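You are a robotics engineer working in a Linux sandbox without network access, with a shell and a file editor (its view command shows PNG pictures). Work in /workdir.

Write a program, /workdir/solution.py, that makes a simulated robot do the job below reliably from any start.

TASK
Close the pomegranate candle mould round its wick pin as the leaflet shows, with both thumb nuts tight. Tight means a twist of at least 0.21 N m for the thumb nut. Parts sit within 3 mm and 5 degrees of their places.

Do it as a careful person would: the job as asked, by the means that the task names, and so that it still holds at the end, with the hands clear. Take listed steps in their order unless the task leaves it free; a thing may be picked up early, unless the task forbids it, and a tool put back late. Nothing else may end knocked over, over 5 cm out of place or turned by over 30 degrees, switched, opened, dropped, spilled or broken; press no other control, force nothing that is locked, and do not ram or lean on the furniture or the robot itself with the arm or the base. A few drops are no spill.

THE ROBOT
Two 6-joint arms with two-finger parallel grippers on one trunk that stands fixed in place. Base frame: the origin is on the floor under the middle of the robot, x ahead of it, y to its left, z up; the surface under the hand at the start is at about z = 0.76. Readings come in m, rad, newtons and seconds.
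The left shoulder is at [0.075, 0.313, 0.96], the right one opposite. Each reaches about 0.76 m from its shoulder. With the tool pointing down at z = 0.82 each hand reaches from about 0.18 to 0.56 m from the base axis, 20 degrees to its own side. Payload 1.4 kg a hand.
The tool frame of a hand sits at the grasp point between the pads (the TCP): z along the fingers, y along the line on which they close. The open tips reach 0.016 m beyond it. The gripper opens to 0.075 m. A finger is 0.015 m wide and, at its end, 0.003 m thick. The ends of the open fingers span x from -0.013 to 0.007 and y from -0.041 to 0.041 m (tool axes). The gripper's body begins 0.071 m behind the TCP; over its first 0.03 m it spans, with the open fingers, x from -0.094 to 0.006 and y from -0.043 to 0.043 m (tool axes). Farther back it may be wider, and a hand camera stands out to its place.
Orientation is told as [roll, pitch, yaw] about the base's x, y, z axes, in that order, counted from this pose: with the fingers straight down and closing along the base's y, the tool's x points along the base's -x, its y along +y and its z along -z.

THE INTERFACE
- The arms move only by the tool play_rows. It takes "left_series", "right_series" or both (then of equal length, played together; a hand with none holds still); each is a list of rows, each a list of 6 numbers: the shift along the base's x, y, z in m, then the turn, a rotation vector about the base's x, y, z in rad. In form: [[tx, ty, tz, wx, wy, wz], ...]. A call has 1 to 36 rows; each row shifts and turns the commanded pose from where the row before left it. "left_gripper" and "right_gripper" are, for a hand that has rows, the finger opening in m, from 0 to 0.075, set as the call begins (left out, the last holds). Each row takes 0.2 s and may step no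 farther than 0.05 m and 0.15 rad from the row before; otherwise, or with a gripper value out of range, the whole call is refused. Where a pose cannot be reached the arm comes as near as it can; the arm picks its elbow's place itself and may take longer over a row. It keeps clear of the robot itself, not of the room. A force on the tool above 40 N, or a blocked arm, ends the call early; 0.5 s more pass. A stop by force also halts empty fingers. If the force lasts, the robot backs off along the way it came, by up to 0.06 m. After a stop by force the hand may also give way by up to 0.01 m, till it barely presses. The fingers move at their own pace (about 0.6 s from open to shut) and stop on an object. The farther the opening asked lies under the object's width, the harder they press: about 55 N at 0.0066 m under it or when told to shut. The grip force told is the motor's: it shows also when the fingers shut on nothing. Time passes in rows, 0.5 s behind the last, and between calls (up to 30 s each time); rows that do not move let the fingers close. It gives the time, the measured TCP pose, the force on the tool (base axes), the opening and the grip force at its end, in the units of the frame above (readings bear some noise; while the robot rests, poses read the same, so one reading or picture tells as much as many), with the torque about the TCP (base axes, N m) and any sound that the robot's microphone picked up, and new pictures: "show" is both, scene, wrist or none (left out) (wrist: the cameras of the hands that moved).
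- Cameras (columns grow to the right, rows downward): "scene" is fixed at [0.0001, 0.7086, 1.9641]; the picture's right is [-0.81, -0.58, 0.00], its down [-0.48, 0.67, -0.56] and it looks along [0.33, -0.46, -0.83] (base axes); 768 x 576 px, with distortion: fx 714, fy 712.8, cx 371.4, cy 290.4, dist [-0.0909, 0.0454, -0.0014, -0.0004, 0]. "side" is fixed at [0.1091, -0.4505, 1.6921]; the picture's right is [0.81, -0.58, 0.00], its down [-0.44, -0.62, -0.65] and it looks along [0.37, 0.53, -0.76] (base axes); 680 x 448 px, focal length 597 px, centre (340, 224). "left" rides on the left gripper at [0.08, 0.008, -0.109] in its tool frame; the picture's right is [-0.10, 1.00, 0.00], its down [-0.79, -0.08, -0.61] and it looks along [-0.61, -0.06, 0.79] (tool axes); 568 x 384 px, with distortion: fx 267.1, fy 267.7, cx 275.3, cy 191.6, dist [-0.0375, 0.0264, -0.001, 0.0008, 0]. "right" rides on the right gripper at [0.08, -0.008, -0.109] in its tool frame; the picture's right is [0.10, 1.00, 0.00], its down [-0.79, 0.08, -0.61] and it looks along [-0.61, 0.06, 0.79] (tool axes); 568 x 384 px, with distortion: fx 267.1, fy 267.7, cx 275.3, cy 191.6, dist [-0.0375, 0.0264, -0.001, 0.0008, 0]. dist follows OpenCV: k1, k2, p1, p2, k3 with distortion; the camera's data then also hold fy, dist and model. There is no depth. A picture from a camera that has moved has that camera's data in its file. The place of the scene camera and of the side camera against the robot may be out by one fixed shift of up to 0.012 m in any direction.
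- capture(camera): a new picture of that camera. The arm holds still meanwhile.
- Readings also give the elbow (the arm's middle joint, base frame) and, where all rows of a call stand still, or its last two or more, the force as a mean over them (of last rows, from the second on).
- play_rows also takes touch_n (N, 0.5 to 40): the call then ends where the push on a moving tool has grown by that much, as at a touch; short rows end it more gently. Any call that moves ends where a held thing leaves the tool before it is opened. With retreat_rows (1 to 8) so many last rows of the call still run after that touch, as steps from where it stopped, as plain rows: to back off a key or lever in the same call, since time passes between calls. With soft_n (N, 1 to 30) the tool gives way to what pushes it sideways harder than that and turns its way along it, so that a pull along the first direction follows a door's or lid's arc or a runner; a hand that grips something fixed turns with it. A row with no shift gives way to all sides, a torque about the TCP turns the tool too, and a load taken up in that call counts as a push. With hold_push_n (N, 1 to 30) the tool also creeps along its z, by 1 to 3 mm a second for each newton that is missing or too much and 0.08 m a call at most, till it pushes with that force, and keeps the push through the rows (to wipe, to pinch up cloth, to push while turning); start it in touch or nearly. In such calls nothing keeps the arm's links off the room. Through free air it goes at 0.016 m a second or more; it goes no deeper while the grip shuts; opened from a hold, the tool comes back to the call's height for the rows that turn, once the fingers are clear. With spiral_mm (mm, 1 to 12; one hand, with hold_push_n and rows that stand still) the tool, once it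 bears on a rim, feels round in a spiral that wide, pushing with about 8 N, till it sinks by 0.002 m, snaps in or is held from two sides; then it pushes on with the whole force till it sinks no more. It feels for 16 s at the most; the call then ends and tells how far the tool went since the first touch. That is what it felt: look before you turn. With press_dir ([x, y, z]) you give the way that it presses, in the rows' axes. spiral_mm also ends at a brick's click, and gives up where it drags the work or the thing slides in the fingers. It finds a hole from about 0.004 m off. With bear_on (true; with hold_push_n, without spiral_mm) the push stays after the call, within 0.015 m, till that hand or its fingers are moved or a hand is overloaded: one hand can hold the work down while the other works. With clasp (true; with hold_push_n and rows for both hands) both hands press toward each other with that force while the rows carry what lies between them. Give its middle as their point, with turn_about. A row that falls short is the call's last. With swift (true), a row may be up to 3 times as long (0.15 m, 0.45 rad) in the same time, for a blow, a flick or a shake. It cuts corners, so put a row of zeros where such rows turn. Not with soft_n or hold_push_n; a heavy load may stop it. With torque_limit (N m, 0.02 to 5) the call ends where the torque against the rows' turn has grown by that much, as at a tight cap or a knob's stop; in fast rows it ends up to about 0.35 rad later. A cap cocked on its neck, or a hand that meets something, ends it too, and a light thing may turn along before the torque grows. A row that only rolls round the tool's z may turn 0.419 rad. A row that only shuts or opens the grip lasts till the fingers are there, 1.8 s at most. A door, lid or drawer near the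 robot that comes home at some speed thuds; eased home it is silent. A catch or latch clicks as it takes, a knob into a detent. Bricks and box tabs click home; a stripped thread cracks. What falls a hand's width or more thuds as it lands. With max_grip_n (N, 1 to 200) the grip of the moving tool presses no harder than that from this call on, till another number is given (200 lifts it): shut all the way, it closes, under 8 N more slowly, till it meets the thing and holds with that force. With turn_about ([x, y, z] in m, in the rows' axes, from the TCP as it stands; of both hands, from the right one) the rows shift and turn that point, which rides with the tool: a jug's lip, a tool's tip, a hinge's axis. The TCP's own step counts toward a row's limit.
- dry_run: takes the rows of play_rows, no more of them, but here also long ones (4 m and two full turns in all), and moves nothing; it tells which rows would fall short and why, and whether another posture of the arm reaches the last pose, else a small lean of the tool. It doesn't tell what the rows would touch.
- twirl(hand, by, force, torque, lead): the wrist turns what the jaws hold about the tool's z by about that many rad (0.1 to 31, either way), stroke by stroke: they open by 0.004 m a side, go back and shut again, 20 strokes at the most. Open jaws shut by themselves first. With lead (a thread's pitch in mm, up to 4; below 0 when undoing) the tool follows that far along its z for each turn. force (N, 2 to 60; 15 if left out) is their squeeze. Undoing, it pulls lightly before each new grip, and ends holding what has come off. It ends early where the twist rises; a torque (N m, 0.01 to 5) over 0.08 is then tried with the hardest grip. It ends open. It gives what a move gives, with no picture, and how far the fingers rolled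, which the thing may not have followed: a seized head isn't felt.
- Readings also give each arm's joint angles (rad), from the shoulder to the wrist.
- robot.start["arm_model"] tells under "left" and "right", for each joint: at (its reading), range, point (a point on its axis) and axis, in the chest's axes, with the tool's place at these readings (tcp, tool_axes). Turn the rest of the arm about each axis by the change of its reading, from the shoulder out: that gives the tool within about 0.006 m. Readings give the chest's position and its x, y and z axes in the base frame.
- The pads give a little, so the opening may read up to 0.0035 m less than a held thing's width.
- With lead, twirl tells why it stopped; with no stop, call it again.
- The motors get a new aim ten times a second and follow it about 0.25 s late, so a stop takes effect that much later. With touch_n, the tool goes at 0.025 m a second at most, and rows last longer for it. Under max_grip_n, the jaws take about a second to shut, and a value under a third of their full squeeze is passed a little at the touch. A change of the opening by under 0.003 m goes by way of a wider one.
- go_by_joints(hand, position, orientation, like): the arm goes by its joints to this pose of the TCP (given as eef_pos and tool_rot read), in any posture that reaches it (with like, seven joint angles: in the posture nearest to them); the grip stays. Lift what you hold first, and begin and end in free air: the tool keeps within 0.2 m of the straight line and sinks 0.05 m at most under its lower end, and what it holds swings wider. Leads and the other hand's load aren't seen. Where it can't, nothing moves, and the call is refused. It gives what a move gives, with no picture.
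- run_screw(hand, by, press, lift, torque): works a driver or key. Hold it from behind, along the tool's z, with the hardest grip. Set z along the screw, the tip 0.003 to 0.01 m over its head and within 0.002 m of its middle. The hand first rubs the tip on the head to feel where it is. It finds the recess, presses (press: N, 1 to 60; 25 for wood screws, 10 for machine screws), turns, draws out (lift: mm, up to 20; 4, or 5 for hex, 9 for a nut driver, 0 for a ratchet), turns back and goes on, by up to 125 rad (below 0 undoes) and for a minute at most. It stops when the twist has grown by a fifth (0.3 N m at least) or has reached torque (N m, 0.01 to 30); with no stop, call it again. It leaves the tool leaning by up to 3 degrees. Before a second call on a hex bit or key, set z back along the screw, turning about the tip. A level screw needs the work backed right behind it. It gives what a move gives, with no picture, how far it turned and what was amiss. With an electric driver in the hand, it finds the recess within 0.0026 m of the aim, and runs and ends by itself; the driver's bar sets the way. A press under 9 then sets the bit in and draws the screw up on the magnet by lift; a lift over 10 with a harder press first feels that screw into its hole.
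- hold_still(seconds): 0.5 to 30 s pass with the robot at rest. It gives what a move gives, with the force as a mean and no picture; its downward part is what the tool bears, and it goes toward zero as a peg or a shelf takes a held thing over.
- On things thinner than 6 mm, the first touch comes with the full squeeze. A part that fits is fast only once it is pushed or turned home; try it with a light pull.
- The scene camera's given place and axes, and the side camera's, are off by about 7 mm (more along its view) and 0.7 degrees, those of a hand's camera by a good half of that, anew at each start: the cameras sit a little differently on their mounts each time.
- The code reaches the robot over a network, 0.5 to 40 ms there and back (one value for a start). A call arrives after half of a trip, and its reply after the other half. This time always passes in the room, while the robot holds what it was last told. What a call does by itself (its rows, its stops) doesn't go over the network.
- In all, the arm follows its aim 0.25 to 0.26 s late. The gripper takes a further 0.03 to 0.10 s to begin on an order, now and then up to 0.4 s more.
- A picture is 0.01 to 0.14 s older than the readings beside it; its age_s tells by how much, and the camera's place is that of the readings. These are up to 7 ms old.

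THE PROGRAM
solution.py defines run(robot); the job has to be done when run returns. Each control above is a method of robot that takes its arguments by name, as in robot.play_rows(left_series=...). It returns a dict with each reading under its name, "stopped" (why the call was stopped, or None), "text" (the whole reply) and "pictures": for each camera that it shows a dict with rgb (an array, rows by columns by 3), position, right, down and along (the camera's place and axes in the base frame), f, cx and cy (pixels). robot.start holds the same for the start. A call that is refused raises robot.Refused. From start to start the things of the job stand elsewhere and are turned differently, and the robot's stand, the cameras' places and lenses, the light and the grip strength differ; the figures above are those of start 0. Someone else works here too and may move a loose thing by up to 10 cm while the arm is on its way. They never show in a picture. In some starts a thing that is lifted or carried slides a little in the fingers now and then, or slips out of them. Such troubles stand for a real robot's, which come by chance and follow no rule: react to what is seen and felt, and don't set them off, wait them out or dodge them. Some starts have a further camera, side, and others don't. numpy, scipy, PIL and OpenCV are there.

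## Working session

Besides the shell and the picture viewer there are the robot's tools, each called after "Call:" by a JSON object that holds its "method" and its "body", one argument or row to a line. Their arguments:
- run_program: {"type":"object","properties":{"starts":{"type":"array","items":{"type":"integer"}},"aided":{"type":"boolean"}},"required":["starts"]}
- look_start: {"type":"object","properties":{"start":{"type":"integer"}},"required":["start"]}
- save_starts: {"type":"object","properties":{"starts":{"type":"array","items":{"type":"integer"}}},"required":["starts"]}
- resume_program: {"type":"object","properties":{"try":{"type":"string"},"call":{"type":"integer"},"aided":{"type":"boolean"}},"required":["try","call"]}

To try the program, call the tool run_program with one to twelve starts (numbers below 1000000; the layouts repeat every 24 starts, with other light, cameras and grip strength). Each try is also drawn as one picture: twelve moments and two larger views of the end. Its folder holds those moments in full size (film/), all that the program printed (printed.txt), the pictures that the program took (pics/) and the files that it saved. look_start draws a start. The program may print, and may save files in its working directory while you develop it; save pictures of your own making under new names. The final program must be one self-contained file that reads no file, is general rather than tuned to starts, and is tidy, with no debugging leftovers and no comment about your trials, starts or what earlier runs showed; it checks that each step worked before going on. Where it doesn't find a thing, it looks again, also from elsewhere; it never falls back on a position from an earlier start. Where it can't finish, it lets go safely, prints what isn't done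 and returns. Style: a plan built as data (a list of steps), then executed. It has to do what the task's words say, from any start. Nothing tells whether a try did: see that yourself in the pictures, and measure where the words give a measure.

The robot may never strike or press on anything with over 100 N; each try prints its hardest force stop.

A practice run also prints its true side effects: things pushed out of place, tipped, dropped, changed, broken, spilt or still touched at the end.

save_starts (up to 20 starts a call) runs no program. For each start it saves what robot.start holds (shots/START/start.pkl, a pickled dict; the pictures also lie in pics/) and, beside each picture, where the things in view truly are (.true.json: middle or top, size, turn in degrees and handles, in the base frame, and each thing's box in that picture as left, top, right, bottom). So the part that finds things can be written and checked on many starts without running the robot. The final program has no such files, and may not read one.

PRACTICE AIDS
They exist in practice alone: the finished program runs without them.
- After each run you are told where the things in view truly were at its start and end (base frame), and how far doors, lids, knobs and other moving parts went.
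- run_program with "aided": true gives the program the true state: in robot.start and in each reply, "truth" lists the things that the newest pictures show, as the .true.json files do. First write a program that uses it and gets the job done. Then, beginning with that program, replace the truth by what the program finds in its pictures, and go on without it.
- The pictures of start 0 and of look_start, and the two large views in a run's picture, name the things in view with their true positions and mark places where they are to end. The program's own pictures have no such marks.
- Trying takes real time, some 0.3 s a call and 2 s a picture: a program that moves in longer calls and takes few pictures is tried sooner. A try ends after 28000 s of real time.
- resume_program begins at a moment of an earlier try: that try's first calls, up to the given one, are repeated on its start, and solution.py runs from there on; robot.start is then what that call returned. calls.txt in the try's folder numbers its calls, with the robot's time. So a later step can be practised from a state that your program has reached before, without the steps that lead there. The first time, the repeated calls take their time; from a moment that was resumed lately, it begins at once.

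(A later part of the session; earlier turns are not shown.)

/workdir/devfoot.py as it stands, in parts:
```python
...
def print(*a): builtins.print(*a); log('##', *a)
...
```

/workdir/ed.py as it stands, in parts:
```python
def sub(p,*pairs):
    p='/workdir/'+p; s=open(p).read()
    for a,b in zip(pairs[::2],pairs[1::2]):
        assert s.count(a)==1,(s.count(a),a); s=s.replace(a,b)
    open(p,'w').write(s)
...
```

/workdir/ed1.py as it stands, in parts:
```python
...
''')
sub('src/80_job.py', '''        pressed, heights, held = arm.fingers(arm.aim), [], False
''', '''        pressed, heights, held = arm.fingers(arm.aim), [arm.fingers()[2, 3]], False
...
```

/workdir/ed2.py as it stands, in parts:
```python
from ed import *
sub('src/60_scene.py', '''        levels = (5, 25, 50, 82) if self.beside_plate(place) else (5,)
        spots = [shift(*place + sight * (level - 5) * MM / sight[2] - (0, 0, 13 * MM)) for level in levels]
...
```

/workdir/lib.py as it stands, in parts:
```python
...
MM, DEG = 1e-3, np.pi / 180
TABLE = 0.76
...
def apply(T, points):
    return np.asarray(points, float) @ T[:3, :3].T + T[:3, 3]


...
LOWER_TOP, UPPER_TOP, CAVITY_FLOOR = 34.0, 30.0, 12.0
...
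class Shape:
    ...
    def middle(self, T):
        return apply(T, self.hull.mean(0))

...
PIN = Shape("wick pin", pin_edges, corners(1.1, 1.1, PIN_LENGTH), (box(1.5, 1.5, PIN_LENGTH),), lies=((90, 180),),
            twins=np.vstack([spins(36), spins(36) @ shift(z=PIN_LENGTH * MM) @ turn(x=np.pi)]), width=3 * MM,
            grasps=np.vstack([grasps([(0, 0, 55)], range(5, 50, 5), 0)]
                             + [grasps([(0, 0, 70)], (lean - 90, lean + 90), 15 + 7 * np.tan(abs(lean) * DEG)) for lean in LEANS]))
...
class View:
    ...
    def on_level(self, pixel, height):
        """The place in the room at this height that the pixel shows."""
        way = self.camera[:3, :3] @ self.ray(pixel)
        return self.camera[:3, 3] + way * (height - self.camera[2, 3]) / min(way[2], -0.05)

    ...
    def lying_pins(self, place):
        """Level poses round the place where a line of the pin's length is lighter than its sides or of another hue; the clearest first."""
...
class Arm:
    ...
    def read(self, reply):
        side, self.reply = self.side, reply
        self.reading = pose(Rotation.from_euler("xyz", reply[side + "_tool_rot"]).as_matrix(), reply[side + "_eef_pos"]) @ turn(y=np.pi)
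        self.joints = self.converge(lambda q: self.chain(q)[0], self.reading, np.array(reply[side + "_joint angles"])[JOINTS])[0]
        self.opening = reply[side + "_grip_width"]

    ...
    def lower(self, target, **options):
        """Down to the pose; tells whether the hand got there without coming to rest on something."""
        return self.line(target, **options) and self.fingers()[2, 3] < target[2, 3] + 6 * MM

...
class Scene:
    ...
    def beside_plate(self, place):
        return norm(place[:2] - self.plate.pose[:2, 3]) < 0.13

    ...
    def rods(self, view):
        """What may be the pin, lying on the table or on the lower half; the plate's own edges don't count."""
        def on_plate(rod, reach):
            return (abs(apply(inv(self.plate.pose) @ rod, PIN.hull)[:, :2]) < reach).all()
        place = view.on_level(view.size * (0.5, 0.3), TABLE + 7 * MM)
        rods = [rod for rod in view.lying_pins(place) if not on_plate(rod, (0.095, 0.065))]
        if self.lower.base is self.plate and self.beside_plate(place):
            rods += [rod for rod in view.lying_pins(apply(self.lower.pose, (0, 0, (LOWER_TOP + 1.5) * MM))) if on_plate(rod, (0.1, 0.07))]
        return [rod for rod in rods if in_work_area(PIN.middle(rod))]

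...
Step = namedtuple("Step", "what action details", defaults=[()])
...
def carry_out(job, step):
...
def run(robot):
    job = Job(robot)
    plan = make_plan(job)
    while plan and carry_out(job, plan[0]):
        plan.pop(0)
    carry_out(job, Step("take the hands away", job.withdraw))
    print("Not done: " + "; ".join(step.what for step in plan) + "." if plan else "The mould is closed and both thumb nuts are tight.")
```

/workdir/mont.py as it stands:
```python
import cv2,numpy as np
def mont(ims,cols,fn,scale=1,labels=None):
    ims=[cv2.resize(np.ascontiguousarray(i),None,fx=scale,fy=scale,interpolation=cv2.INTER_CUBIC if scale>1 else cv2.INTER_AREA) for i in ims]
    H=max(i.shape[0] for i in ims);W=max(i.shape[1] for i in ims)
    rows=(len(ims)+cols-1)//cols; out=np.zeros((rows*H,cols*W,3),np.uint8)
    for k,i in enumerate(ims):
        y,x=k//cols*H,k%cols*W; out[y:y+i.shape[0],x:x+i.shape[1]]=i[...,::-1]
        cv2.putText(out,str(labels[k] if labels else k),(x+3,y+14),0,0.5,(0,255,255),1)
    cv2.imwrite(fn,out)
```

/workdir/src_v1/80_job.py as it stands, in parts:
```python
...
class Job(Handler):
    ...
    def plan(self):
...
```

Call:
{"method": "run_program", "body": {
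  "starts": [3,4,5,8,11,12,15,21],
  "aided": true
}}

```text
start 3: the program ran to its end; ended at 855 s after 548 calls; force stops 0; side effects: none; picture: runs/033_start3/film.png
truly, at the start (base frame, m): mould clamp plate middle [0.455, 0.069, 0.803], turned -92.0 degrees; lower mould half middle [0.406, 0.265, 0.786], turned -16.0 degrees; wick pin middle [0.573, 0.321, 0.816], turned -77.0 degrees; upper mould half middle [0.482, -0.105, 0.784], turned -56.0 degrees; thumb nut middle [0.574, -0.287, 0.778], turned 34.0 degrees; thumb nut middle [0.507, -0.228, 0.778], turned -101.0 degrees; sponge middle [0.225, -0.58, 0.776]; craft stick middle [0.47, 0.535, 0.761], turned -92.0 degrees; craft stick middle [0.483, 0.524, 0.761], turned -92.0 degrees; craft stick middle [0.497, 0.541, 0.761], turned -90.0 degrees; craft stick middle [0.512, 0.519, 0.761], turned -88.0 degrees; trivet middle [0.45, -0.66, 0.769], turned -85.0 degrees; candle snuffer middle [0.257, -0.72, 0.775], turned 174.0 degrees; craft stick middle [0.537, 0.547, 0.761], turned -81.0 degrees; lower mould board middle [0.514, 0.306, 0.775], turned -77.0 degrees; steel wax pitcher middle [0.613, -0.476, 0.808], turned 60.0 degrees
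truly, at the end (base frame, m): mould clamp plate middle [0.456, 0.069, 0.803], turned -92.0 degrees; lower mould half middle [0.455, 0.069, 0.791], turned -93.0 degrees; wick pin middle [0.457, 0.07, 0.818], turned -110.0 degrees; upper mould half middle [0.482, -0.105, 0.784], turned -56.0 degrees; thumb nut middle [0.574, -0.287, 0.778], turned 34.0 degrees; thumb nut middle [0.507, -0.228, 0.778], turned -101.0 degrees; sponge middle [0.225, -0.58, 0.776]; craft stick middle [0.47, 0.535, 0.761], turned -92.0 degrees; craft stick middle [0.483, 0.524, 0.761], turned -92.0 degrees; craft stick middle [0.497, 0.541, 0.761], turned -90.0 degrees; craft stick middle [0.512, 0.519, 0.761], turned -88.0 degrees; lower mould board middle [0.514, 0.307, 0.775], turned -77.0 degrees; craft stick middle [0.537, 0.547, 0.761], turned -81.0 degrees; trivet middle [0.45, -0.66, 0.769], turned -85.0 degrees; candle snuffer middle [0.257, -0.72, 0.775], turned 174.0 degrees; upper mould board middle [0.513, -0.211, 0.764], turned -103.0 degrees
truly, parts that move: left hot plate heat dial turns from 210 (shut) to 0 (open) degrees: 210 at the start, 210 to 210 on the way, 210 at the end
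To stand the wick pin in the lower half: the wick pin slipped out of the fingers.
To stand the wick pin in the lower half: the wick pin doesn't go into its place.
To stand the wick pin in the lower half: the wick pin doesn't go into its place.
   put aside wick pin
To stand the wick pin in the lower half: the wick pin isn't in the mould.
The mould is closed and both thumb nuts are tight.
22:05:14 calls 548 pics 115 real 851s (moves 698, pics 76)

start 4: the program ran to its end; ended at 405 s after 251 calls; force stops 0; side effects: none; picture: runs/033_start4/film.png
truly, at the start (base frame, m): mould clamp plate middle [0.451, 0.046, 0.803], turned -101.0 degrees; lower mould half middle [0.633, 0.243, 0.786], turned -86.0 degrees; wick pin middle [0.569, 0.276, 0.815], turned -91.0 degrees; upper mould half middle [0.641, -0.263, 0.784], turned -8.0 degrees; thumb nut middle [0.536, -0.359, 0.769], turned 51.0 degrees; thumb nut middle [0.517, -0.13, 0.778], turned -111.0 degrees; sponge middle [0.225, -0.63, 0.776]; craft stick middle [0.47, 0.485, 0.761], turned -92.0 degrees; craft stick middle [0.483, 0.474, 0.761], turned -92.0 degrees; craft stick middle [0.497, 0.491, 0.761], turned -90.0 degrees; craft stick middle [0.512, 0.469, 0.761], turned -88.0 degrees; craft stick middle [0.537, 0.497, 0.761], turned -81.0 degrees; candle snuffer middle [0.257, -0.77, 0.775], turned 174.0 degrees; trivet middle [0.45, -0.71, 0.769], turned -85.0 degrees; lower mould board middle [0.508, 0.276, 0.775], turned -91.0 degrees; craft stick middle [0.582, 0.465, 0.761], turned -66.0 degrees
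truly, at the end (base frame, m): mould clamp plate middle [0.451, 0.046, 0.803], turned -101.0 degrees; lower mould half middle [0.451, 0.046, 0.791], turned -101.0 degrees; wick pin middle [0.453, 0.045, 0.818], turned -118.0 degrees; upper mould half middle [0.641, -0.263, 0.784], turned -8.0 degrees; thumb nut middle [0.536, -0.359, 0.769], turned 51.0 degrees; thumb nut middle [0.517, -0.13, 0.778], turned -111.0 degrees; sponge middle [0.225, -0.63, 0.776]; craft stick middle [0.47, 0.485, 0.761], turned -92.0 degrees; craft stick middle [0.483, 0.474, 0.761], turned -92.0 degrees; craft stick middle [0.497, 0.491, 0.761], turned -90.0 degrees; craft stick middle [0.512, 0.469, 0.761], turned -88.0 degrees; lower mould board middle [0.508, 0.276, 0.775], turned -91.0 degrees; craft stick middle [0.537, 0.497, 0.761], turned -81.0 degrees; upper mould board middle [0.516, -0.223, 0.764], turned -90.0 degrees; craft stick middle [0.582, 0.465, 0.761], turned -66.0 degrees; steel wax pitcher middle [0.613, -0.526, 0.808], turned 60.0 degrees
truly, parts that move: left hot plate heat dial turns from 210 (shut) to 0 (open) degrees: 210 at the start, 210 to 210 on the way, 210 at the end; kitchen scale tare button slides from 0 (shut) to 2 (open) mm: -0 at the start, -0 to -0 on the way, -0 at the end
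   put aside lower mould half
To stand the wick pin in the lower half: the wick pin slipped out of the fingers.
The mould is closed and both thumb nuts are tight.
21:58:01 calls 251 pics 60 real 392s (moves 299, pics 43)

start 5: the program ran to its end; ended at 592 s after 353 calls; force stops 0; side effects: none; picture: runs/033_start5/film.png
truly, at the start (base frame, m): mould clamp plate middle [0.43, 0.063, 0.803], turned -170.0 degrees; lower mould half middle [0.546, 0.326, 0.786], turned -88.0 degrees; wick pin middle [0.57, 0.244, 0.816], turned -90.0 degrees; upper mould half middle [0.624, -0.333, 0.784], turned -125.0 degrees; thumb nut middle [0.55, -0.303, 0.778], turned -86.0 degrees; thumb nut middle [0.65, -0.17, 0.778], turned -77.0 degrees; sponge middle [0.225, -0.63, 0.776]; lower mould board middle [0.509, 0.243, 0.775], turned -90.0 degrees; trivet middle [0.45, -0.71, 0.769], turned -85.0 degrees; candle snuffer middle [0.257, -0.77, 0.775], turned 174.0 degrees; upper mould board middle [0.527, -0.245, 0.764], turned -93.0 degrees; steel wax pitcher middle [0.613, -0.526, 0.808], turned 60.0 degrees; craft stick middle [0.483, 0.474, 0.761], turned -92.0 degrees; craft stick middle [0.47, 0.485, 0.761], turned -92.0 degrees
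truly, at the end (base frame, m): mould clamp plate middle [0.43, 0.063, 0.803], turned -170.0 degrees; lower mould half middle [0.43, 0.063, 0.791], turned 10.0 degrees; wick pin middle [0.428, 0.062, 0.818], turned 30.0 degrees; upper mould half middle [0.624, -0.333, 0.784], turned -125.0 degrees; thumb nut middle [0.55, -0.303, 0.778], turned -86.0 degrees; thumb nut middle [0.65, -0.17, 0.778], turned -77.0 degrees; craft stick middle [0.47, 0.485, 0.761], turned -92.0 degrees; craft stick middle [0.483, 0.474, 0.761], turned -92.0 degrees; sponge middle [0.225, -0.63, 0.776]; craft stick middle [0.497, 0.491, 0.761], turned -90.0 degrees; craft stick middle [0.512, 0.469, 0.761], turned -88.0 degrees; craft stick middle [0.537, 0.497, 0.761], turned -81.0 degrees; lower mould board middle [0.509, 0.243, 0.775], turned -90.0 degrees; upper mould board middle [0.527, -0.245, 0.764], turned -93.0 degrees; craft stick middle [0.582, 0.465, 0.761], turned -66.0 degrees; steel wax pitcher middle [0.613, -0.526, 0.808], turned 60.0 degrees
truly, parts that move: left hot plate heat dial turns from 210 (shut) to 0 (open) degrees: 210 at the start, 210 to 210 on the way, 210 at the end
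To stand the wick pin in the lower half: the wick pin slipped out of the fingers.
To stand the wick pin in the lower half: the wick pin is nowhere to be seen.
The mould is closed and both thumb nuts are tight.
21:59:53 calls 353 pics 96 real 530s (moves 400, pics 67)

start 8: the program ran to its end; ended at 375 s after 233 calls; force stops 0; side effects: none; picture: runs/033_start8/film.png
truly, at the start (base frame, m): mould clamp plate middle [0.455, -0.052, 0.803], turned -64.0 degrees; lower mould half middle [0.465, 0.238, 0.786], turned 0.0 degrees; wick pin middle [0.508, 0.191, 0.816], turned -85.0 degrees; upper mould half middle [0.458, -0.435, 0.784], turned -138.0 degrees; thumb nut middle [0.574, -0.137, 0.769], turned -56.0 degrees; thumb nut middle [0.539, -0.202, 0.769], turned 101.0 degrees; lower mould board middle [0.448, 0.185, 0.775], turned -85.0 degrees; sponge middle [0.225, -0.73, 0.776]; upper mould board middle [0.519, -0.362, 0.764], turned -86.0 degrees; steel wax pitcher middle [0.613, -0.626, 0.808], turned 60.0 degrees; craft stick middle [0.483, 0.374, 0.761], turned -92.0 degrees; craft stick middle [0.47, 0.385, 0.761], turned -92.0 degrees
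truly, at the end (base frame, m): mould clamp plate middle [0.455, -0.052, 0.803], turned -64.0 degrees; lower mould half middle [0.455, -0.052, 0.791], turned -64.0 degrees; wick pin middle [0.455, -0.051, 0.818], turned 35.0 degrees; upper mould half middle [0.458, -0.435, 0.784], turned -138.0 degrees; thumb nut middle [0.574, -0.137, 0.769], turned -56.0 degrees; thumb nut middle [0.539, -0.202, 0.769], turned 101.0 degrees; craft stick middle [0.47, 0.385, 0.761], turned -92.0 degrees; craft stick middle [0.483, 0.374, 0.761], turned -92.0 degrees; craft stick middle [0.497, 0.391, 0.761], turned -90.0 degrees; upper mould board middle [0.519, -0.362, 0.764], turned -86.0 degrees; craft stick middle [0.512, 0.369, 0.761], turned -88.0 degrees; craft stick middle [0.537, 0.397, 0.761], turned -81.0 degrees; lower mould board middle [0.448, 0.185, 0.775], turned -85.0 degrees; kitchen scale middle [0.25, 0.73, 0.769], turned -90.0 degrees; sponge middle [0.225, -0.73, 0.776]; craft stick middle [0.582, 0.365, 0.761], turned -66.0 degrees
truly, parts that move: kitchen scale tare button slides from 0 (shut) to 2 (open) mm: -0 at the start, -0 to -0 on the way, -0 at the end; left hot plate heat dial turns from 210 (shut) to 0 (open) degrees: 210 at the start, 210 to 210 on the way, 210 at the end
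To stand the wick pin in the lower half: the wick pin slipped out of the fingers.
The mould is closed and both thumb nuts are tight.
21:57:14 calls 233 pics 63 real 372s (moves 277, pics 45)

start 11: the program ran to its end; ended at 427 s after 261 calls; force stops 0; side effects: none; picture: runs/033_start11/film.png
truly, at the start (base frame, m): mould clamp plate middle [0.444, -0.097, 0.803], turned -71.0 degrees; lower mould half middle [0.415, 0.224, 0.786], turned -38.0 degrees; wick pin middle [0.573, 0.143, 0.816], turned -99.0 degrees; upper mould half middle [0.388, -0.255, 0.783], turned -12.0 degrees; thumb nut middle [0.526, -0.223, 0.772], turned 58.0 degrees; thumb nut middle [0.505, -0.428, 0.778], turned -55.0 degrees; lower mould board middle [0.513, 0.152, 0.775], turned -99.0 degrees; upper mould board middle [0.51, -0.34, 0.764], turned -90.0 degrees; craft stick middle [0.483, 0.374, 0.761], turned -92.0 degrees; craft stick middle [0.47, 0.385, 0.761], turned -92.0 degrees
truly, at the end (base frame, m): mould clamp plate middle [0.444, -0.097, 0.803], turned -71.0 degrees; lower mould half middle [0.444, -0.097, 0.791], turned -71.0 degrees; wick pin middle [0.445, -0.098, 0.819], turned 133.0 degrees; upper mould half middle [0.388, -0.255, 0.783], turned -12.0 degrees; thumb nut middle [0.526, -0.223, 0.772], turned 58.0 degrees; thumb nut middle [0.505, -0.428, 0.778], turned -55.0 degrees; craft stick middle [0.47, 0.385, 0.761], turned -92.0 degrees; craft stick middle [0.483, 0.374, 0.761], turned -92.0 degrees; craft stick middle [0.497, 0.391, 0.761], turned -90.0 degrees; craft stick middle [0.512, 0.369, 0.761], turned -88.0 degrees; upper mould board middle [0.51, -0.34, 0.764], turned -90.0 degrees; craft stick middle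 [0.537, 0.397, 0.761], turned -81.0 degrees; kitchen scale tare button middle [0.164, 0.675, 0.779], slid to -0.0 (shut 0.0, open 0.002); sponge middle [0.225, -0.73, 0.776]; kitchen scale middle [0.25, 0.73, 0.769], turned -90.0 degrees; lower mould board middle [0.513, 0.152, 0.775], turned -99.0 degrees
truly, parts that move: left hot plate heat dial turns from 210 (shut) to 0 (open) degrees: 210 at the start, 210 to 210 on the way, 210 at the end; desk fan speed dial turns from 0 (shut) to 120 (open) degrees: 0 at the start, 0 to 0 on the way, 0 at the end; desk fan vanes turns from 0 (shut) to 180 (open) degrees: 0 at the start, 0 to 0 on the way, 0 at the end; kitchen scale tare button slides from 0 (shut) to 2 (open) mm: -0 at the start, -0 to -0 on the way, -0 at the end
To stand the wick pin in the lower half: the wick pin slipped out of the fingers.
The mould is closed and both thumb nuts are tight.
21:58:20 calls 261 pics 68 real 410s (moves 309, pics 45)

start 12: the program ran to its end; ended at 988 s after 639 calls; force stops 0; side effects: none; picture: runs/033_start12/film.png
truly, at the start (base frame, m): mould clamp plate middle [0.436, -0.027, 0.803], turned -101.0 degrees; lower mould half middle [0.447, 0.168, 0.786], turned 164.0 degrees; wick pin middle [0.509, 0.239, 0.816], turned -90.0 degrees; upper mould half middle [0.578, -0.398, 0.784], turned 6.0 degrees; thumb nut middle [0.544, -0.311, 0.778], turned -29.0 degrees; thumb nut middle [0.533, -0.175, 0.769], turned 121.0 degrees; sponge middle [0.225, -0.68, 0.776]; craft stick middle [0.47, 0.435, 0.761], turned -92.0 degrees; craft stick middle [0.483, 0.424, 0.761], turned -92.0 degrees; craft stick middle [0.497, 0.441, 0.761], turned -90.0 degrees; craft stick middle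 [0.512, 0.419, 0.761], turned -88.0 degrees; craft stick middle [0.537, 0.447, 0.761], turned -81.0 degrees; lower mould board middle [0.448, 0.238, 0.775], turned -90.0 degrees; kitchen scale tare button middle [0.164, 0.725, 0.779], slid to -0.0 (shut 0.0, open 0.002); upper mould board middle [0.514, -0.339, 0.764], turned -79.0 degrees; craft stick middle [0.582, 0.415, 0.761], turned -66.0 degrees
truly, at the end (base frame, m): mould clamp plate middle [0.436, -0.027, 0.803], turned -101.0 degrees; lower mould half middle [0.436, -0.027, 0.791], turned 79.0 degrees; wick pin middle [0.435, -0.028, 0.818], turned 110.0 degrees; upper mould half middle [0.578, -0.398, 0.784], turned 6.0 degrees; thumb nut middle [0.544, -0.311, 0.778], turned -29.0 degrees; thumb nut middle [0.533, -0.175, 0.769], turned 121.0 degrees; craft stick middle [0.47, 0.435, 0.761], turned -92.0 degrees; craft stick middle [0.483, 0.424, 0.761], turned -92.0 degrees; craft stick middle [0.497, 0.441, 0.761], turned -90.0 degrees; upper mould board middle [0.514, -0.339, 0.764], turned -79.0 degrees; craft stick middle [0.512, 0.419, 0.761], turned -88.0 degrees; lower mould board middle [0.448, 0.238, 0.775], turned -90.0 degrees; sponge middle [0.225, -0.68, 0.776]; craft stick middle [0.537, 0.447, 0.761], turned -81.0 degrees; craft stick middle [0.582, 0.415, 0.761], turned -66.0 degrees; kitchen scale tare button middle [0.164, 0.725, 0.779], slid to -0.0 (shut 0.0, open 0.002)
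truly, parts that move: kitchen scale tare button slides from 0 (shut) to 2 (open) mm: -0 at the start, -0 to -0 on the way, -0 at the end; left hot plate heat dial turns from 210 (shut) to 0 (open) degrees: 210 at the start, 210 to 210 on the way, 210 at the end
To stand the wick pin in the lower half: the wick pin slipped out of the fingers.
To stand the wick pin in the lower half: the wick pin doesn't go into its place.
To stand the wick pin in the lower half: the wick pin isn't in the mould.
To stand the wick pin in the lower half: the fingers missed the wick pin.
To stand the wick pin in the lower half: the wick pin slipped out of the fingers.
To stand the wick pin in the lower half: the fingers missed the wick pin.
To stand the wick pin in the lower half: the fingers missed the wick pin.
The mould is closed and both thumb nuts are tight.
22:06:20 calls 639 pics 153 real 918s (moves 724, pics 100)

start 15: the program ran to its end; ended at 369 s after 230 calls; force stops 0; side effects: none; picture: runs/033_start15/film.png
truly, at the start (base frame, m): mould clamp plate middle [0.441, -0.025, 0.803], turned -85.0 degrees; lower mould half middle [0.4, 0.14, 0.786], turned -99.0 degrees; wick pin middle [0.591, 0.186, 0.816], turned -90.0 degrees; upper mould half middle [0.475, -0.335, 0.784], turned 106.0 degrees; thumb nut middle [0.559, -0.366, 0.778], turned 104.0 degrees; thumb nut middle [0.692, -0.329, 0.769], turned -34.0 degrees; craft stick middle [0.47, 0.435, 0.761], turned -92.0 degrees; craft stick middle [0.483, 0.424, 0.761], turned -92.0 degrees; craft stick middle [0.497, 0.441, 0.761], turned -90.0 degrees; craft stick middle [0.512, 0.419, 0.761], turned -88.0 degrees; craft stick middle [0.537, 0.447, 0.761], turned -81.0 degrees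; upper mould board middle [0.521, -0.287, 0.764], turned -82.0 degrees; craft stick middle [0.582, 0.415, 0.761], turned -66.0 degrees; kitchen scale middle [0.25, 0.78, 0.769], turned -90.0 degrees; lower mould board middle [0.53, 0.186, 0.775], turned -90.0 degrees; wax pellet tub middle [0.445, 0.79, 0.815], turned -70.0 degrees
truly, at the end (base frame, m): mould clamp plate middle [0.441, -0.025, 0.803], turned -85.0 degrees; lower mould half middle [0.441, -0.026, 0.791], turned -85.0 degrees; wick pin middle [0.443, -0.025, 0.819], turned 102.0 degrees; upper mould half middle [0.475, -0.335, 0.784], turned 106.0 degrees; thumb nut middle [0.559, -0.366, 0.778], turned 104.0 degrees; thumb nut middle [0.692, -0.329, 0.769], turned -34.0 degrees; craft stick middle [0.47, 0.435, 0.761], turned -92.0 degrees; craft stick middle [0.483, 0.424, 0.761], turned -92.0 degrees; craft stick middle [0.497, 0.441, 0.761], turned -90.0 degrees; craft stick middle [0.512, 0.419, 0.761], turned -88.0 degrees; craft stick middle [0.537, 0.447, 0.761], turned -81.0 degrees; sponge middle [0.225, -0.68, 0.776]; upper mould board middle [0.521, -0.287, 0.764], turned -82.0 degrees; craft stick middle [0.582, 0.415, 0.761], turned -66.0 degrees; lower mould board middle [0.53, 0.186, 0.775], turned -90.0 degrees; steel wax pitcher middle [0.613, -0.576, 0.808], turned 60.0 degrees
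truly, parts that move: kitchen scale tare button slides from 0 (shut) to 2 (open) mm: -0 at the start, -0 to -0 on the way, -0 at the end; left hot plate heat dial turns from 210 (shut) to 0 (open) degrees: 210 at the start, 210 to 210 on the way, 210 at the end
To stand the wick pin in the lower half: the wick pin slipped out of the fingers.
The mould is closed and both thumb nuts are tight.
21:57:46 calls 230 pics 58 real 375s (moves 279, pics 41)

start 21: the program ran to its end; ended at 497 s after 303 calls; force stops 0; side effects: none; picture: runs/033_start21/film.png
truly, at the start (base frame, m): mould clamp plate middle [0.456, 0.106, 0.803], turned -90.0 degrees; lower mould half middle [0.435, 0.383, 0.786], turned -157.0 degrees; wick pin middle [0.59, 0.326, 0.816], turned -93.0 degrees; upper mould half middle [0.431, -0.275, 0.784], turned 133.0 degrees; thumb nut middle [0.533, -0.233, 0.778], turned 50.0 degrees; thumb nut middle [0.636, 0.016, 0.769], turned -166.0 degrees; craft stick middle [0.47, 0.535, 0.761], turned -92.0 degrees; craft stick middle [0.482, 0.524, 0.761], turned -91.0 degrees; craft stick middle [0.497, 0.541, 0.761], turned -90.0 degrees; craft stick middle [0.512, 0.519, 0.761], turned -88.0 degrees; upper mould board middle [0.521, -0.207, 0.764], turned -84.0 degrees; craft stick middle [0.537, 0.547, 0.761], turned -81.0 degrees; lower mould board middle [0.529, 0.328, 0.775], turned -93.0 degrees; craft stick middle [0.582, 0.515, 0.761], turned -66.0 degrees; kitchen scale middle [0.25, 0.88, 0.769], turned -90.0 degrees
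truly, at the end (base frame, m): mould clamp plate middle [0.456, 0.106, 0.803], turned -90.0 degrees; lower mould half middle [0.456, 0.106, 0.791], turned 90.0 degrees; wick pin middle [0.456, 0.104, 0.818], turned 80.0 degrees; upper mould half middle [0.431, -0.275, 0.784], turned 133.0 degrees; thumb nut middle [0.533, -0.233, 0.778], turned 50.0 degrees; thumb nut middle [0.636, 0.016, 0.769], turned -166.0 degrees; sponge middle [0.225, -0.58, 0.776]; craft stick middle [0.47, 0.535, 0.761], turned -92.0 degrees; craft stick middle [0.482, 0.524, 0.761], turned -91.0 degrees; craft stick middle [0.497, 0.541, 0.761], turned -90.0 degrees; craft stick middle [0.512, 0.519, 0.761], turned -88.0 degrees; lower mould board middle [0.529, 0.328, 0.775], turned -93.0 degrees; trivet middle [0.45, -0.66, 0.769], turned -85.0 degrees; candle snuffer middle [0.258, -0.72, 0.775], turned 174.0 degrees; steel wax pitcher middle [0.613, -0.476, 0.808], turned 60.0 degrees; upper mould board middle [0.521, -0.207, 0.764], turned -84.0 degrees
truly, parts that move: left hot plate heat dial turns from 210 (shut) to 0 (open) degrees: 210 at the start, 210 to 210 on the way, 210 at the end
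To stand the wick pin in the lower half: the wick pin slipped out of the fingers.
   put aside wick pin
The mould is closed and both thumb nuts are tight.
21:59:37 calls 303 pics 77 real 485s (moves 372, pics 51)
```

```bash
cd /workdir; rm -rf src_v6; cp -r src src_v6; for s in 3 12; do echo == $s; awk '/DROP/{c++} c==1' runs/033_start$s/log.txt | grep "grasp\|held\|touch\|##\|lies\|grip" | cut -c1-125 | awk 'NR<16 || /##|grasp|grip|lies/' | head -40; done
```

```text
== 3
[126] ## To stand the wick pin in the lower half: the wick pin slipped out of the fingers.
[138]  lies True [552.5 222.8 767. ] err[-5.8  1.8 -6.9] tilt 93.3/90
[138]  grasp wick pin left lean115 [-16.3   2.9   7.3] (0, 0.02) 1.1s
[152]   grip w1.6
[156]     held m0.00 [0. 0. 0. 0. 0. 0.] w1.6 err[-5.   2.8 -9.3] tilt 94.4/89
[160]     held m0.00 [0. 0. 0. 0. 0. 0.] w1.6 err[3.  9.1 5.5] tilt 179.8/174
[165]     held m0.00 [0. 0. 0. 0. 0. 0.] w1.6 err[1.9 7.1 1.5] tilt 179.8/174
[169]  touch [0. 0.] [ -0.3   0.9 -11.6] entry 10
[172]     held m0.00 [0. 0. 0. 0. 0. 0.] w1.6 err[1.3 6.7 0.2] tilt 178.9/175
[176]  touch [2. 0.] [ -1.6   0.7 -10.6] entry 10
[179]     held m0.00 [0. 0. 0. 0. 0. 0.] w1.6 err[ 1.3  6.5 -0.4] tilt 179.9/174
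[183]  touch [-2.  0.] [  0.6  -0.1 -10.2] entry 10
[186]     held m0.00 [0. 0. 0. 0. 0. 0.] w1.6 err[ 1.3  5.3 -1.2] tilt 179.7/174
[190]  touch [0. 2.] [  1.1   2.  -10.1] entry 10
[193]     held m0.00 [0. 0. 0. 0. 0. 0.] w1.6 err[ 1.2  6.2 -1.3] tilt 180.0/174
[240] ## To stand the wick pin in the lower half: the wick pin doesn't go into its place.
[324] ## To stand the wick pin in the lower half: the wick pin doesn't go into its place.
[325] ##    put aside wick pin
[349]  lies True [267.8 -58.6 767. ] err[-5.9 -2.8  4.2] tilt 91.4/90
[349]  grasp wick pin left lean60 [-16.5   0.   79.5] (0, 0.02) 0.5s
[363]   grip w1.8
[443] ## To stand the wick pin in the lower half: the wick pin isn't in the mould.
[467]  lies False [358.7  -4.5 767. ] 
[476]  lies True [445.6  95.9 809.6] err[-7.4  0.2  2. ] tilt 88.8/90
[476]  grasp wick pin left lean45 [-15.6   0.   85.6] (0, 0.02) 0.4s
[489]   grip w1.8
[548] ## The mould is closed and both thumb nuts are tight.
[548] ## 22:05:14 calls 548 pics 115 real 851s (moves 698, pics 76)
== 12
[130] ## To stand the wick pin in the lower half: the wick pin slipped out of the fingers.
[154]  lies True [581.6 158.3 767. ] err[-7.6 -8.6  3.8] tilt 99.2/101
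[154]  grasp wick pin left lean135 [-15.6   0.   -0.6] (0, 0.02) 1.7s
[167]   grip w1.6
[171]     held m0.00 [0. 0. 0. 0. 0. 0.] w1.6 err[-6.9 -7.3 -1.9] tilt 100.0/101
[175]     held m0.00 [0. 0. 0. 0. 0. 0.] w1.6 err[ 3.5 -4.2 10. ] tilt 178.9/179
[180]     held m0.00 [0. 0. 0. 0. 0. 0.] w1.6 err[ 1.2 -8.   9.4] tilt 179.9/178
[184]  touch [0. 0.] [ 1.1  0.7 -7.3] entry 10
[187]     held m0.00 [0. 0. 0. 0. 0. 0.] w1.6 err[ 1.4 -6.5  9. ] tilt 179.3/179
[191]  touch [2. 0.] [-1.  -0.2 -6.9] entry 10
[194]     held m0.00 [0. 0. 0. 0. 0. 0.] w1.6 err[ 0.2 -6.3  8.8] tilt 179.5/179
[198]  touch [-2.  0.] [ 3.3  0.7 -6.6] entry 10
[201]     held m0.00 [0. 0. 0. 0. 0. 0.] w1.6 err[ 0.9 -6.8  8.3] tilt 179.9/179
[205]  touch [0. 2.] [ 0.6  1.9 -6.6] entry 10
[208]     held m0.00 [0. 0. 0. 0. 0. 0.] w1.6 err[ 0.4 -8.2  8.2] tilt 179.8/179
[255] ## To stand the wick pin in the lower half: the wick pin doesn't go into its place.
[291] ## To stand the wick pin in the lower half: the wick pin isn't in the mould.
[318]  lies True [377.4 -13.6 809.6] err[18.7 -7.5 33. ] tilt 90.8/90
[318]  grasp wick pin right lean125 [-16.3   0.    3.6] (0, 0.02) 1.0s
[332]   grip w0.0
[332] ## To stand the wick pin in the lower half: the fingers missed the wick pin.
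[358]  lies True [359.9  -5.1 767. ] err[-1.9 -6.3  3.3] tilt 88.0/90
[358]  grasp wick pin left lean60 [-16.2   2.9  79.5] (0, 0.02) 1.0s
[372]   grip w1.5
[399] ## To stand the wick pin in the lower half: the wick pin slipped out of the fingers.
[428]  lies True [381.1  -5.1 809.8] err[-141.8  -20.7   22.3] tilt 89.8/101
[428]  grasp wick pin left lean60 [-16.5   0.   79.5] (0, 0.02) 0.9s
[441]   grip w0.1
[441] ## To stand the wick pin in the lower half: the fingers missed the wick pin.
[467]  lies False [469.1  16.2 809.9] 
[480]  lies True [ 418.2 -124.5  809.9] err[-113.7 -125.4   37.2] tilt 91.6/101
[480]  grasp wick pin left lean45 [-15.6   0.   85.6] (0, 0.02) 1.0s
[494]   grip w0.1
[494] ## To stand the wick pin in the lower half: the fingers missed the wick pin.
[524]  lies True [528.9  -1.5 767. ] err[ -8.  -10.    5.1] tilt 96.4/101
[524]  grasp wick pin right lean115 [-16.3  -2.9   7.3] (0, 0.012) 0.8s
[539]   grip w1.6
[639] ## The mould is closed and both thumb nuts are tight.
[639] ## 22:06:20 calls 639 pics 153 real 918s (moves 724, pics 100)
```

```bash
cd /workdir; python3 - <<'E'
import cv2
from mont import mont
fs=['runs/033_start3/o%s.jpg'%k for k in (156,165,172)]+['runs/033_start12/o%s.jpg'%k for k in (171,180,187)]
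mont([cv2.imread(f)[...,::-1] for f in fs],3,'v/a.png',0.45,[f[9:] for f in fs])
E
awk -F'[][]' '$2>=165 && $2<=177' runs/033_start3/log.txt | cut -c1-130
```

```text
[165]  look l [436.   61.1 881.5]
[165]     held m0.00 [0. 0. 0. 0. 0. 0.] w1.6 err[1.9 7.1 1.5] tilt 179.8/174
[165]     clamp pla m0.71 s0.62 [-0.9 -0.8  3.4 -0.3 -0.1  0.4] sur3.4 err[-5.8  1.  -0.5] tilt 0.0/0
[165]     lower mou m0.80 s0.33 [ 0.1 -0.1  0.2 -0.2  0.4  0.4] sur0.7 err[-6.8  0.7  0.2] tilt 0.1/0
[166]   line z872.9 T lag[ 0.4 -1.1  0.2 -0.2 -0.  -0.2] F[-1.2  1.9  0.9] Tz0.00 w1.6 e88
[168]   line z867.2 T lag[ 0.3  0.3  0.4  0.1 -0.   0.2] F[-0.8  1.8  0.9] Tz-0.02 w1.6 e88
[169]   line z864.6  lag[ 0.4 -0.6  9.8  1.9 -1.7 -0.3] F[-1.5 -2.1  5.5] Tz0.01 w1.6 e88
[169]  touch [0. 0.] [ -0.3   0.9 -11.6] entry 10
[170]   line z885.0  lag[ 0.7  0.3 -0.7  0.8 -0.7  0.2] F[-0.2  0.4 -1.3] Tz0.00 w1.6 e87
[172]  look l [436.8  60.1 885. ]
[172]     held m0.00 [0. 0. 0. 0. 0. 0.] w1.6 err[1.3 6.7 0.2] tilt 178.9/175
[172]     clamp pla m0.69 s0.56 [ 0.1 -0.3  1.4 -0.3 -0.3  0. ] sur2.2 err[-5.8  0.8 -0.5] tilt 0.0/0
[172]     lower mou m0.80 s0.31 [-0.1  0.1  0.2 -0.1  0.4  0.3] sur0.7 err[-6.8  0.5  0.1] tilt 0.1/0
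[173]   line z876.4 T lag[ 0.4 -0.1  3.6 -0.3 -0.1  0.1] F[-0.5  0.9  1.1] Tz-0.03 w1.6 e88
[175]   line z866.8 T lag[-0.3 -0.   0.   0.1  0.1  0.1] F[0.5 1.7 2.4] Tz-0.01 w1.6 e88
[176]   line z863.6  lag[ 0.6  0.3  8.9  2.  -1.6 -0.4] F[-1.3  2.   5.6] Tz-0.01 w1.6 e88
[176]  touch [2. 0.] [ -1.6   0.7 -10.6] entry 10
[177]   line z882.6  lag[-0.  -0.3 -3.1  0.1 -0.1 -0.1] F[ 0.5 -1.3 -2.2] Tz-0.01 w1.6 e88
```

View /workdir/v/a.png

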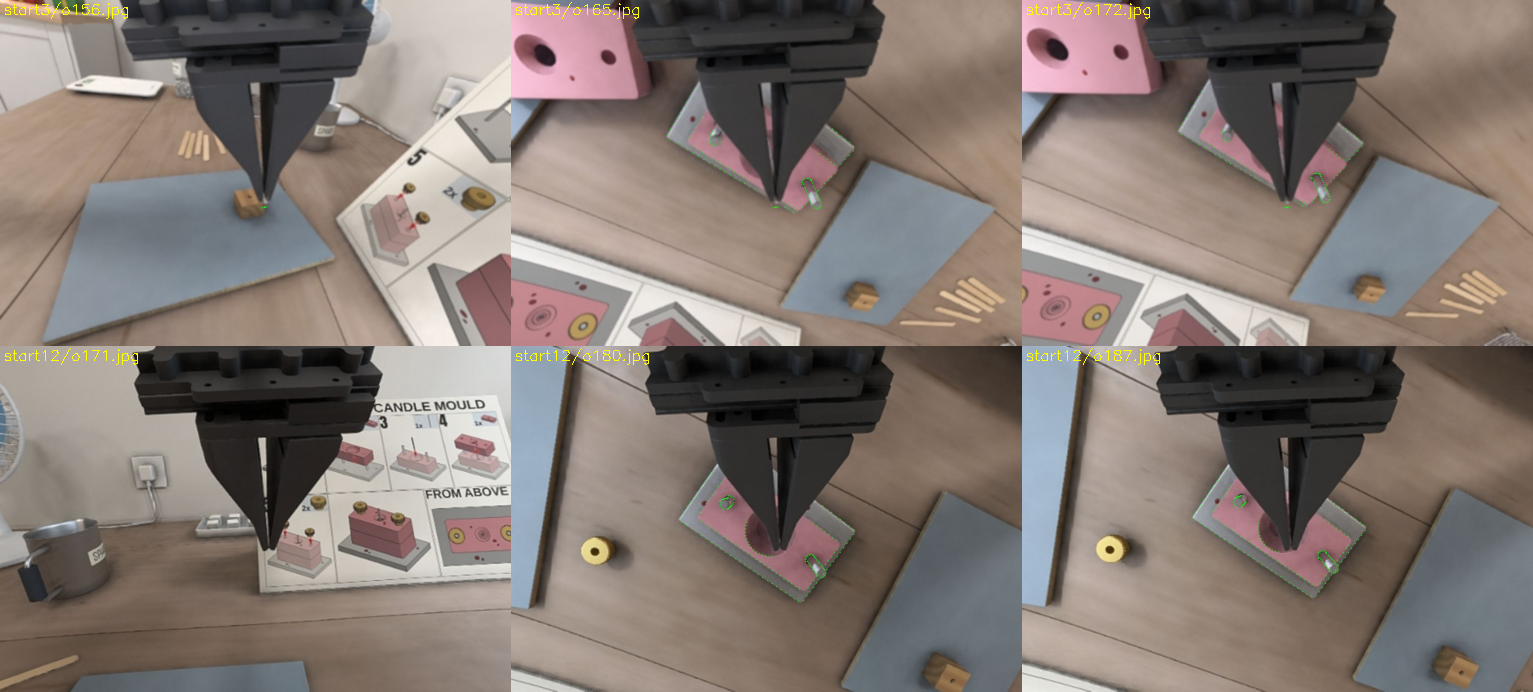

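```bash
cd /workdir; for s in 3 4 5 8 11 12 15 21; do echo -n "== $s: "; awk '/DROP/{c++} c==1' runs/033_start$s/log.txt | awk '/ grasp /{printf "\n   %s %s ", $5, $6; h=0} /held/{if(h<2)printf "%s ", $3; h++} /touch/{printf "t"} /stands/{printf " S%s ", $3} /put aside/{printf " aside "}'; echo; done
```

```text
== 3: 
   left lean115 m0.00 m0.00 tttttttttttttttttttttt aside 
   left lean60 m0.64 m0.83 ttttttt SFalse  SFalse 
   left lean45 m0.00 m0.00 t STrue  STrue 
== 4:  STrue 
   left lean20 m0.79 m0.83 t STrue  STrue 
== 5:  SFalse  SFalse 
   right lean125 m0.00 m0.00 t STrue  STrue  STrue 
== 8:  SFalse 
   left lean60 m0.00 m0.00 t STrue 
== 11:  SFalse 
   left lean50 m0.00 m0.00 t STrue  STrue 
== 12:  SFalse 
   left lean135 m0.00 m0.00 ttttttttttttt SFalse  SFalse 
   right lean125  SFalse 
   left lean60 m0.00 m0.00 tt SFalse 
   left lean60  SFalse 
   left lean45  SFalse 
   right lean115 m0.00 m0.00 ttt STrue  STrue  STrue 
== 15:  SFalse 
   left lean120 m0.00 m0.00 tt STrue  STrue 
== 21:  SFalse 
   left lean60 m0.62  aside 
   left lean60 m0.72 m0.65 tt STrue  STrue 
```

```bash
cd /workdir; cat > ed3.py <<'E'
from ed import *
sub('src/60_scene.py', '''        def on_plate(rod, reach):
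            return (abs(apply(inv(self.plate.pose) @ rod, PIN.hull)[:, :2]) < reach).all()
        place = view.on_level(view.size * (0.5, 0.3), TABLE + 7 * MM)
        rods = [rod for rod in view.lying_pins(place) if not on_plate(rod, (0.095, 0.065))]
        if self.lower.base is self.plate and self.beside_plate(place):
            rods += [rod for rod in view.lying_pins(apply(self.lower.pose, (0, 0, (LOWER_TOP + 1.5) * MM))) if on_plate(rod, (0.1, 0.07))]
''', '''        def over_plate(points, reach):
            return (abs(apply(inv(self.plate.pose), points)[..., :2]) < reach).all()
        place = view.on_level(view.size * (0.5, 0.3), TABLE + 7 * MM)
        rods = [rod for rod in view.lying_pins(place) if not over_plate(apply(rod, PIN.hull), (0.095, 0.065))]
        if self.lower.base is self.plate and self.beside_plate(place):
            top = apply(self.lower.pose, (0, 0, (LOWER_TOP + 1.5) * MM))
            rods += [rod for rod in view.lying_pins(top) if over_plate(PIN.middle(rod), (0.061, 0.032))]
''')
sub('src/80_job.py', '''    while plan and carry_out(job, plan[0]):
        plan.pop(0)
    carry_out(job, Step("take the hands away", job.withdraw))
    print("Not done: " + "; ".join(step.what for step in plan) + "." if plan else "The mould is closed and both thumb nuts are tight.")
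''', '''    try:
        while plan and carry_out(job, plan[0]):
            plan.pop(0)
    finally:
        last = Step("take the hands away", job.withdraw)
        undone = "; ".join(step.what for step in plan + ([] if carry_out(job, last) else [last]))
        print(f"Not done: {undone}." if undone else "The mould is closed and both thumb nuts are tight.")
''')
E
PYTHONPATH=. python3 ed3.py; sh build.sh; python3 -m pyflakes lib.py 2>&1 | head; awk 'length>120{n++} length>130{m++} END{print n, m}' lib.py; for f in src/*.py; do awk -v f=${f#src/} 'length>130{print f":"NR": "$0}' $f; done; python3 - <<'E'
import re
s=open('/workdir/lib.py').read()
names=set(re.findall(r'\b[A-Z][A-Z_]{2,}\b',s))|set(re.findall(r'def (\w+)',s))
print([n for n in names if len(re.findall(r'\b'+n+r'\b',s))<2])
E
```

```text
python3.13: No module named pyflakes
72 30
20_shapes.py:85:     return [flanks(0, 1.45, 2, PIN_LENGTH - 2, eye, 28), ring(0, 0.3, 1.2, 24, eye, 0.8), ring(0, PIN_LENGTH - 0.3, 1.2, 24, -eye, 0.8)]
20_shapes.py:129:     return grasps([(x, 0, top - depth) for x, depth in ((0, 11), (-14, 11), (14, 11), (0, 4), (-20, 4), (20, 4))], LEANS, 0, (0, np.pi))
20_shapes.py:136: LOWER = Shape("lower mould half", lambda eye: half_edges(eye, LOWER_TOP, 23), corners(61, 29, LOWER_TOP), (box(61, 29, LOWER_TOP),),
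20_shapes.py:138: UPPER = Shape("upper mould half", lambda eye: half_edges(eye, UPPER_TOP, 12.2), corners(61, 29, UPPER_TOP), (box(61, 29, UPPER_TOP),),
20_shapes.py:142:             (box(12.5, 12.5, NUT_TOP),), colour="yellow", lies=((0, 0), (62, 360), (90, 360), (180, 0)), tips=((25, 360), (110, 360)),
20_shapes.py:145: HOLDER = Shape("pin holder", holder_edges, corners(16, 16, HOLDER_TOP), (box(16, 16, HOLDER_TOP),), colour="yellow", lies=((0, 90),))
20_shapes.py:149:                              + [grasps([(0, 0, 70)], (lean - 90, lean + 90), 15 + 7 * np.tan(abs(lean) * DEG)) for lean in LEANS]))
30_vision.py:156:         mask = cv2.morphologyEx(np.uint8(self.colours[colour] & ~self.hidden & ~self.known), cv2.MORPH_OPEN, np.ones((3, 3), np.uint8))
30_vision.py:163:         """Level poses round the place where a line of the pin's length is lighter than its sides or of another hue; the clearest first."""
30_vision.py:177:             rod = np.where(cv2.erode(shown, np.ones((1, 9))) > 0.9, cv2.dilate(contrast / (contrast + 0.08), np.ones((1, 2))), 0.15)
30_vision.py:218:         return max([fit for fit in fits if fit.seen > 0.4 and self.coloured(shape, fit.pose) > 0.55] + [NO_FIT], key=lambda fit: fit.match)
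40_arm.py:9: MARGINS = np.array([0.05, 0.05, 0.52] + [0.05] * 9)  # what the joints should have left, downward and upward; a stretched elbow is unsteady
40_arm.py:34:         self.twists = [np.vstack([np.c_[cross_matrix(axis), np.cross(point, axis)], np.zeros(4)]) for axis, point in zip(axes, points)]
40_arm.py:126:         """The readings that hold the hand over the parts: straight above as far as the joints allow, and the rest by the shoulder."""
40_arm.py:134:         self.reading = pose(Rotation.from_euler("xyz", reply[side + "_tool_rot"]).as_matrix(), reply[side + "_eef_pos"]) @ turn(y=np.pi)
50_belief.py:65:         H[:, self.slots[arm]] = np.array([step_between(T, in_camera(arm.errors + step)) / 1e-5 for step in 1e-5 * np.eye(len(arm.errors))]).T
60_scene.py:10: CLOSE_VIEWS = [(0, 0.1, 0.72, 0.12), (0.7, 0.5, 0.62, 0.12), (-0.7, 0.5, 0.5, 0)]  # swing, pitch, the match and the lead that decide
60_scene.py:43:         return min(self.arms, key=lambda arm: (bool(arm.load), norm(arm.shoulder - point) + 0.4 * norm(arm.fingers()[:3, 3] - point)))
60_scene.py:66:             starts = [shift(x * MM, 0, z * MM) @ turn(y=y * DEG) @ arm.in_hand for x in (0, -4, 4) for z in (0, 4, 8, 12) for y in (0, -5, 5)]
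60_scene.py:237:         """Views of the table with the arms that took them, beginning where the thing last was; each survey looks from another side."""
70_handling.py:9: # Ways to come at a thing: the hand's slant, the spare opening and a cost. A slanted hand reaches farther, but only serves to fetch a thing nearer.
70_handling.py:10: WAYS_IN = [(0, 17, 0), (0, 9, 1)] + [(side * slant, 17, 2 * REGRASP + 10 * slant) for slant in (0.12, 0.24, 0.32, 0.38, 0.43) for side in (1, -1)]
70_handling.py:44:         floor = np.broadcast_to((places[:, 2, :3] @ thing.shape.hull.T + places[:, 2, 3:]).min(1)[:, None] - slack, hands.shape[:2])
70_handling.py:80:         picks = np.array([self.costs(thing, places, slanted(shape.grasps, slant), LIFT, spare * MM) + cost for slant, spare, cost in WAYS_IN])
70_handling.py:133:         """Eases off, opens the fingers and draws them up. The load is now at that place on the plate, or else to be looked for."""
70_handling.py:147:         costs = self.load_costs(arm, places.reshape(-1, 4, 4), LIFT).reshape(places.shape[:2]) + np.minimum(onward, 100).reshape(-1, 1)
70_handling.py:164:         """Whether the thing, looked for if need be, is already at the seat or up to so high over it; it then counts as part of the mould."""
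70_handling.py:176:         """Ends with the thing in a hand that can bring it to the seat on the plate; gives that arm and the seat as it suits it."""
80_job.py:9: MOST_OFF, MOST_TILT = np.array([5, 5, 3.5]) * MM, 4.0 * DEG  # as the cameras tell them; a part that is on its studs has no such play
80_job.py:50:         """The pin is loose in its hole. While it leans too far, a pad eases it a little past upright, against the hole's other side."""
['MORPH_OPEN', 'MORPH_TOPHAT', 'INTER_LINEAR', 'TCP', 'MORPH_ELLIPSE', 'BORDER_REPLICATE']
```

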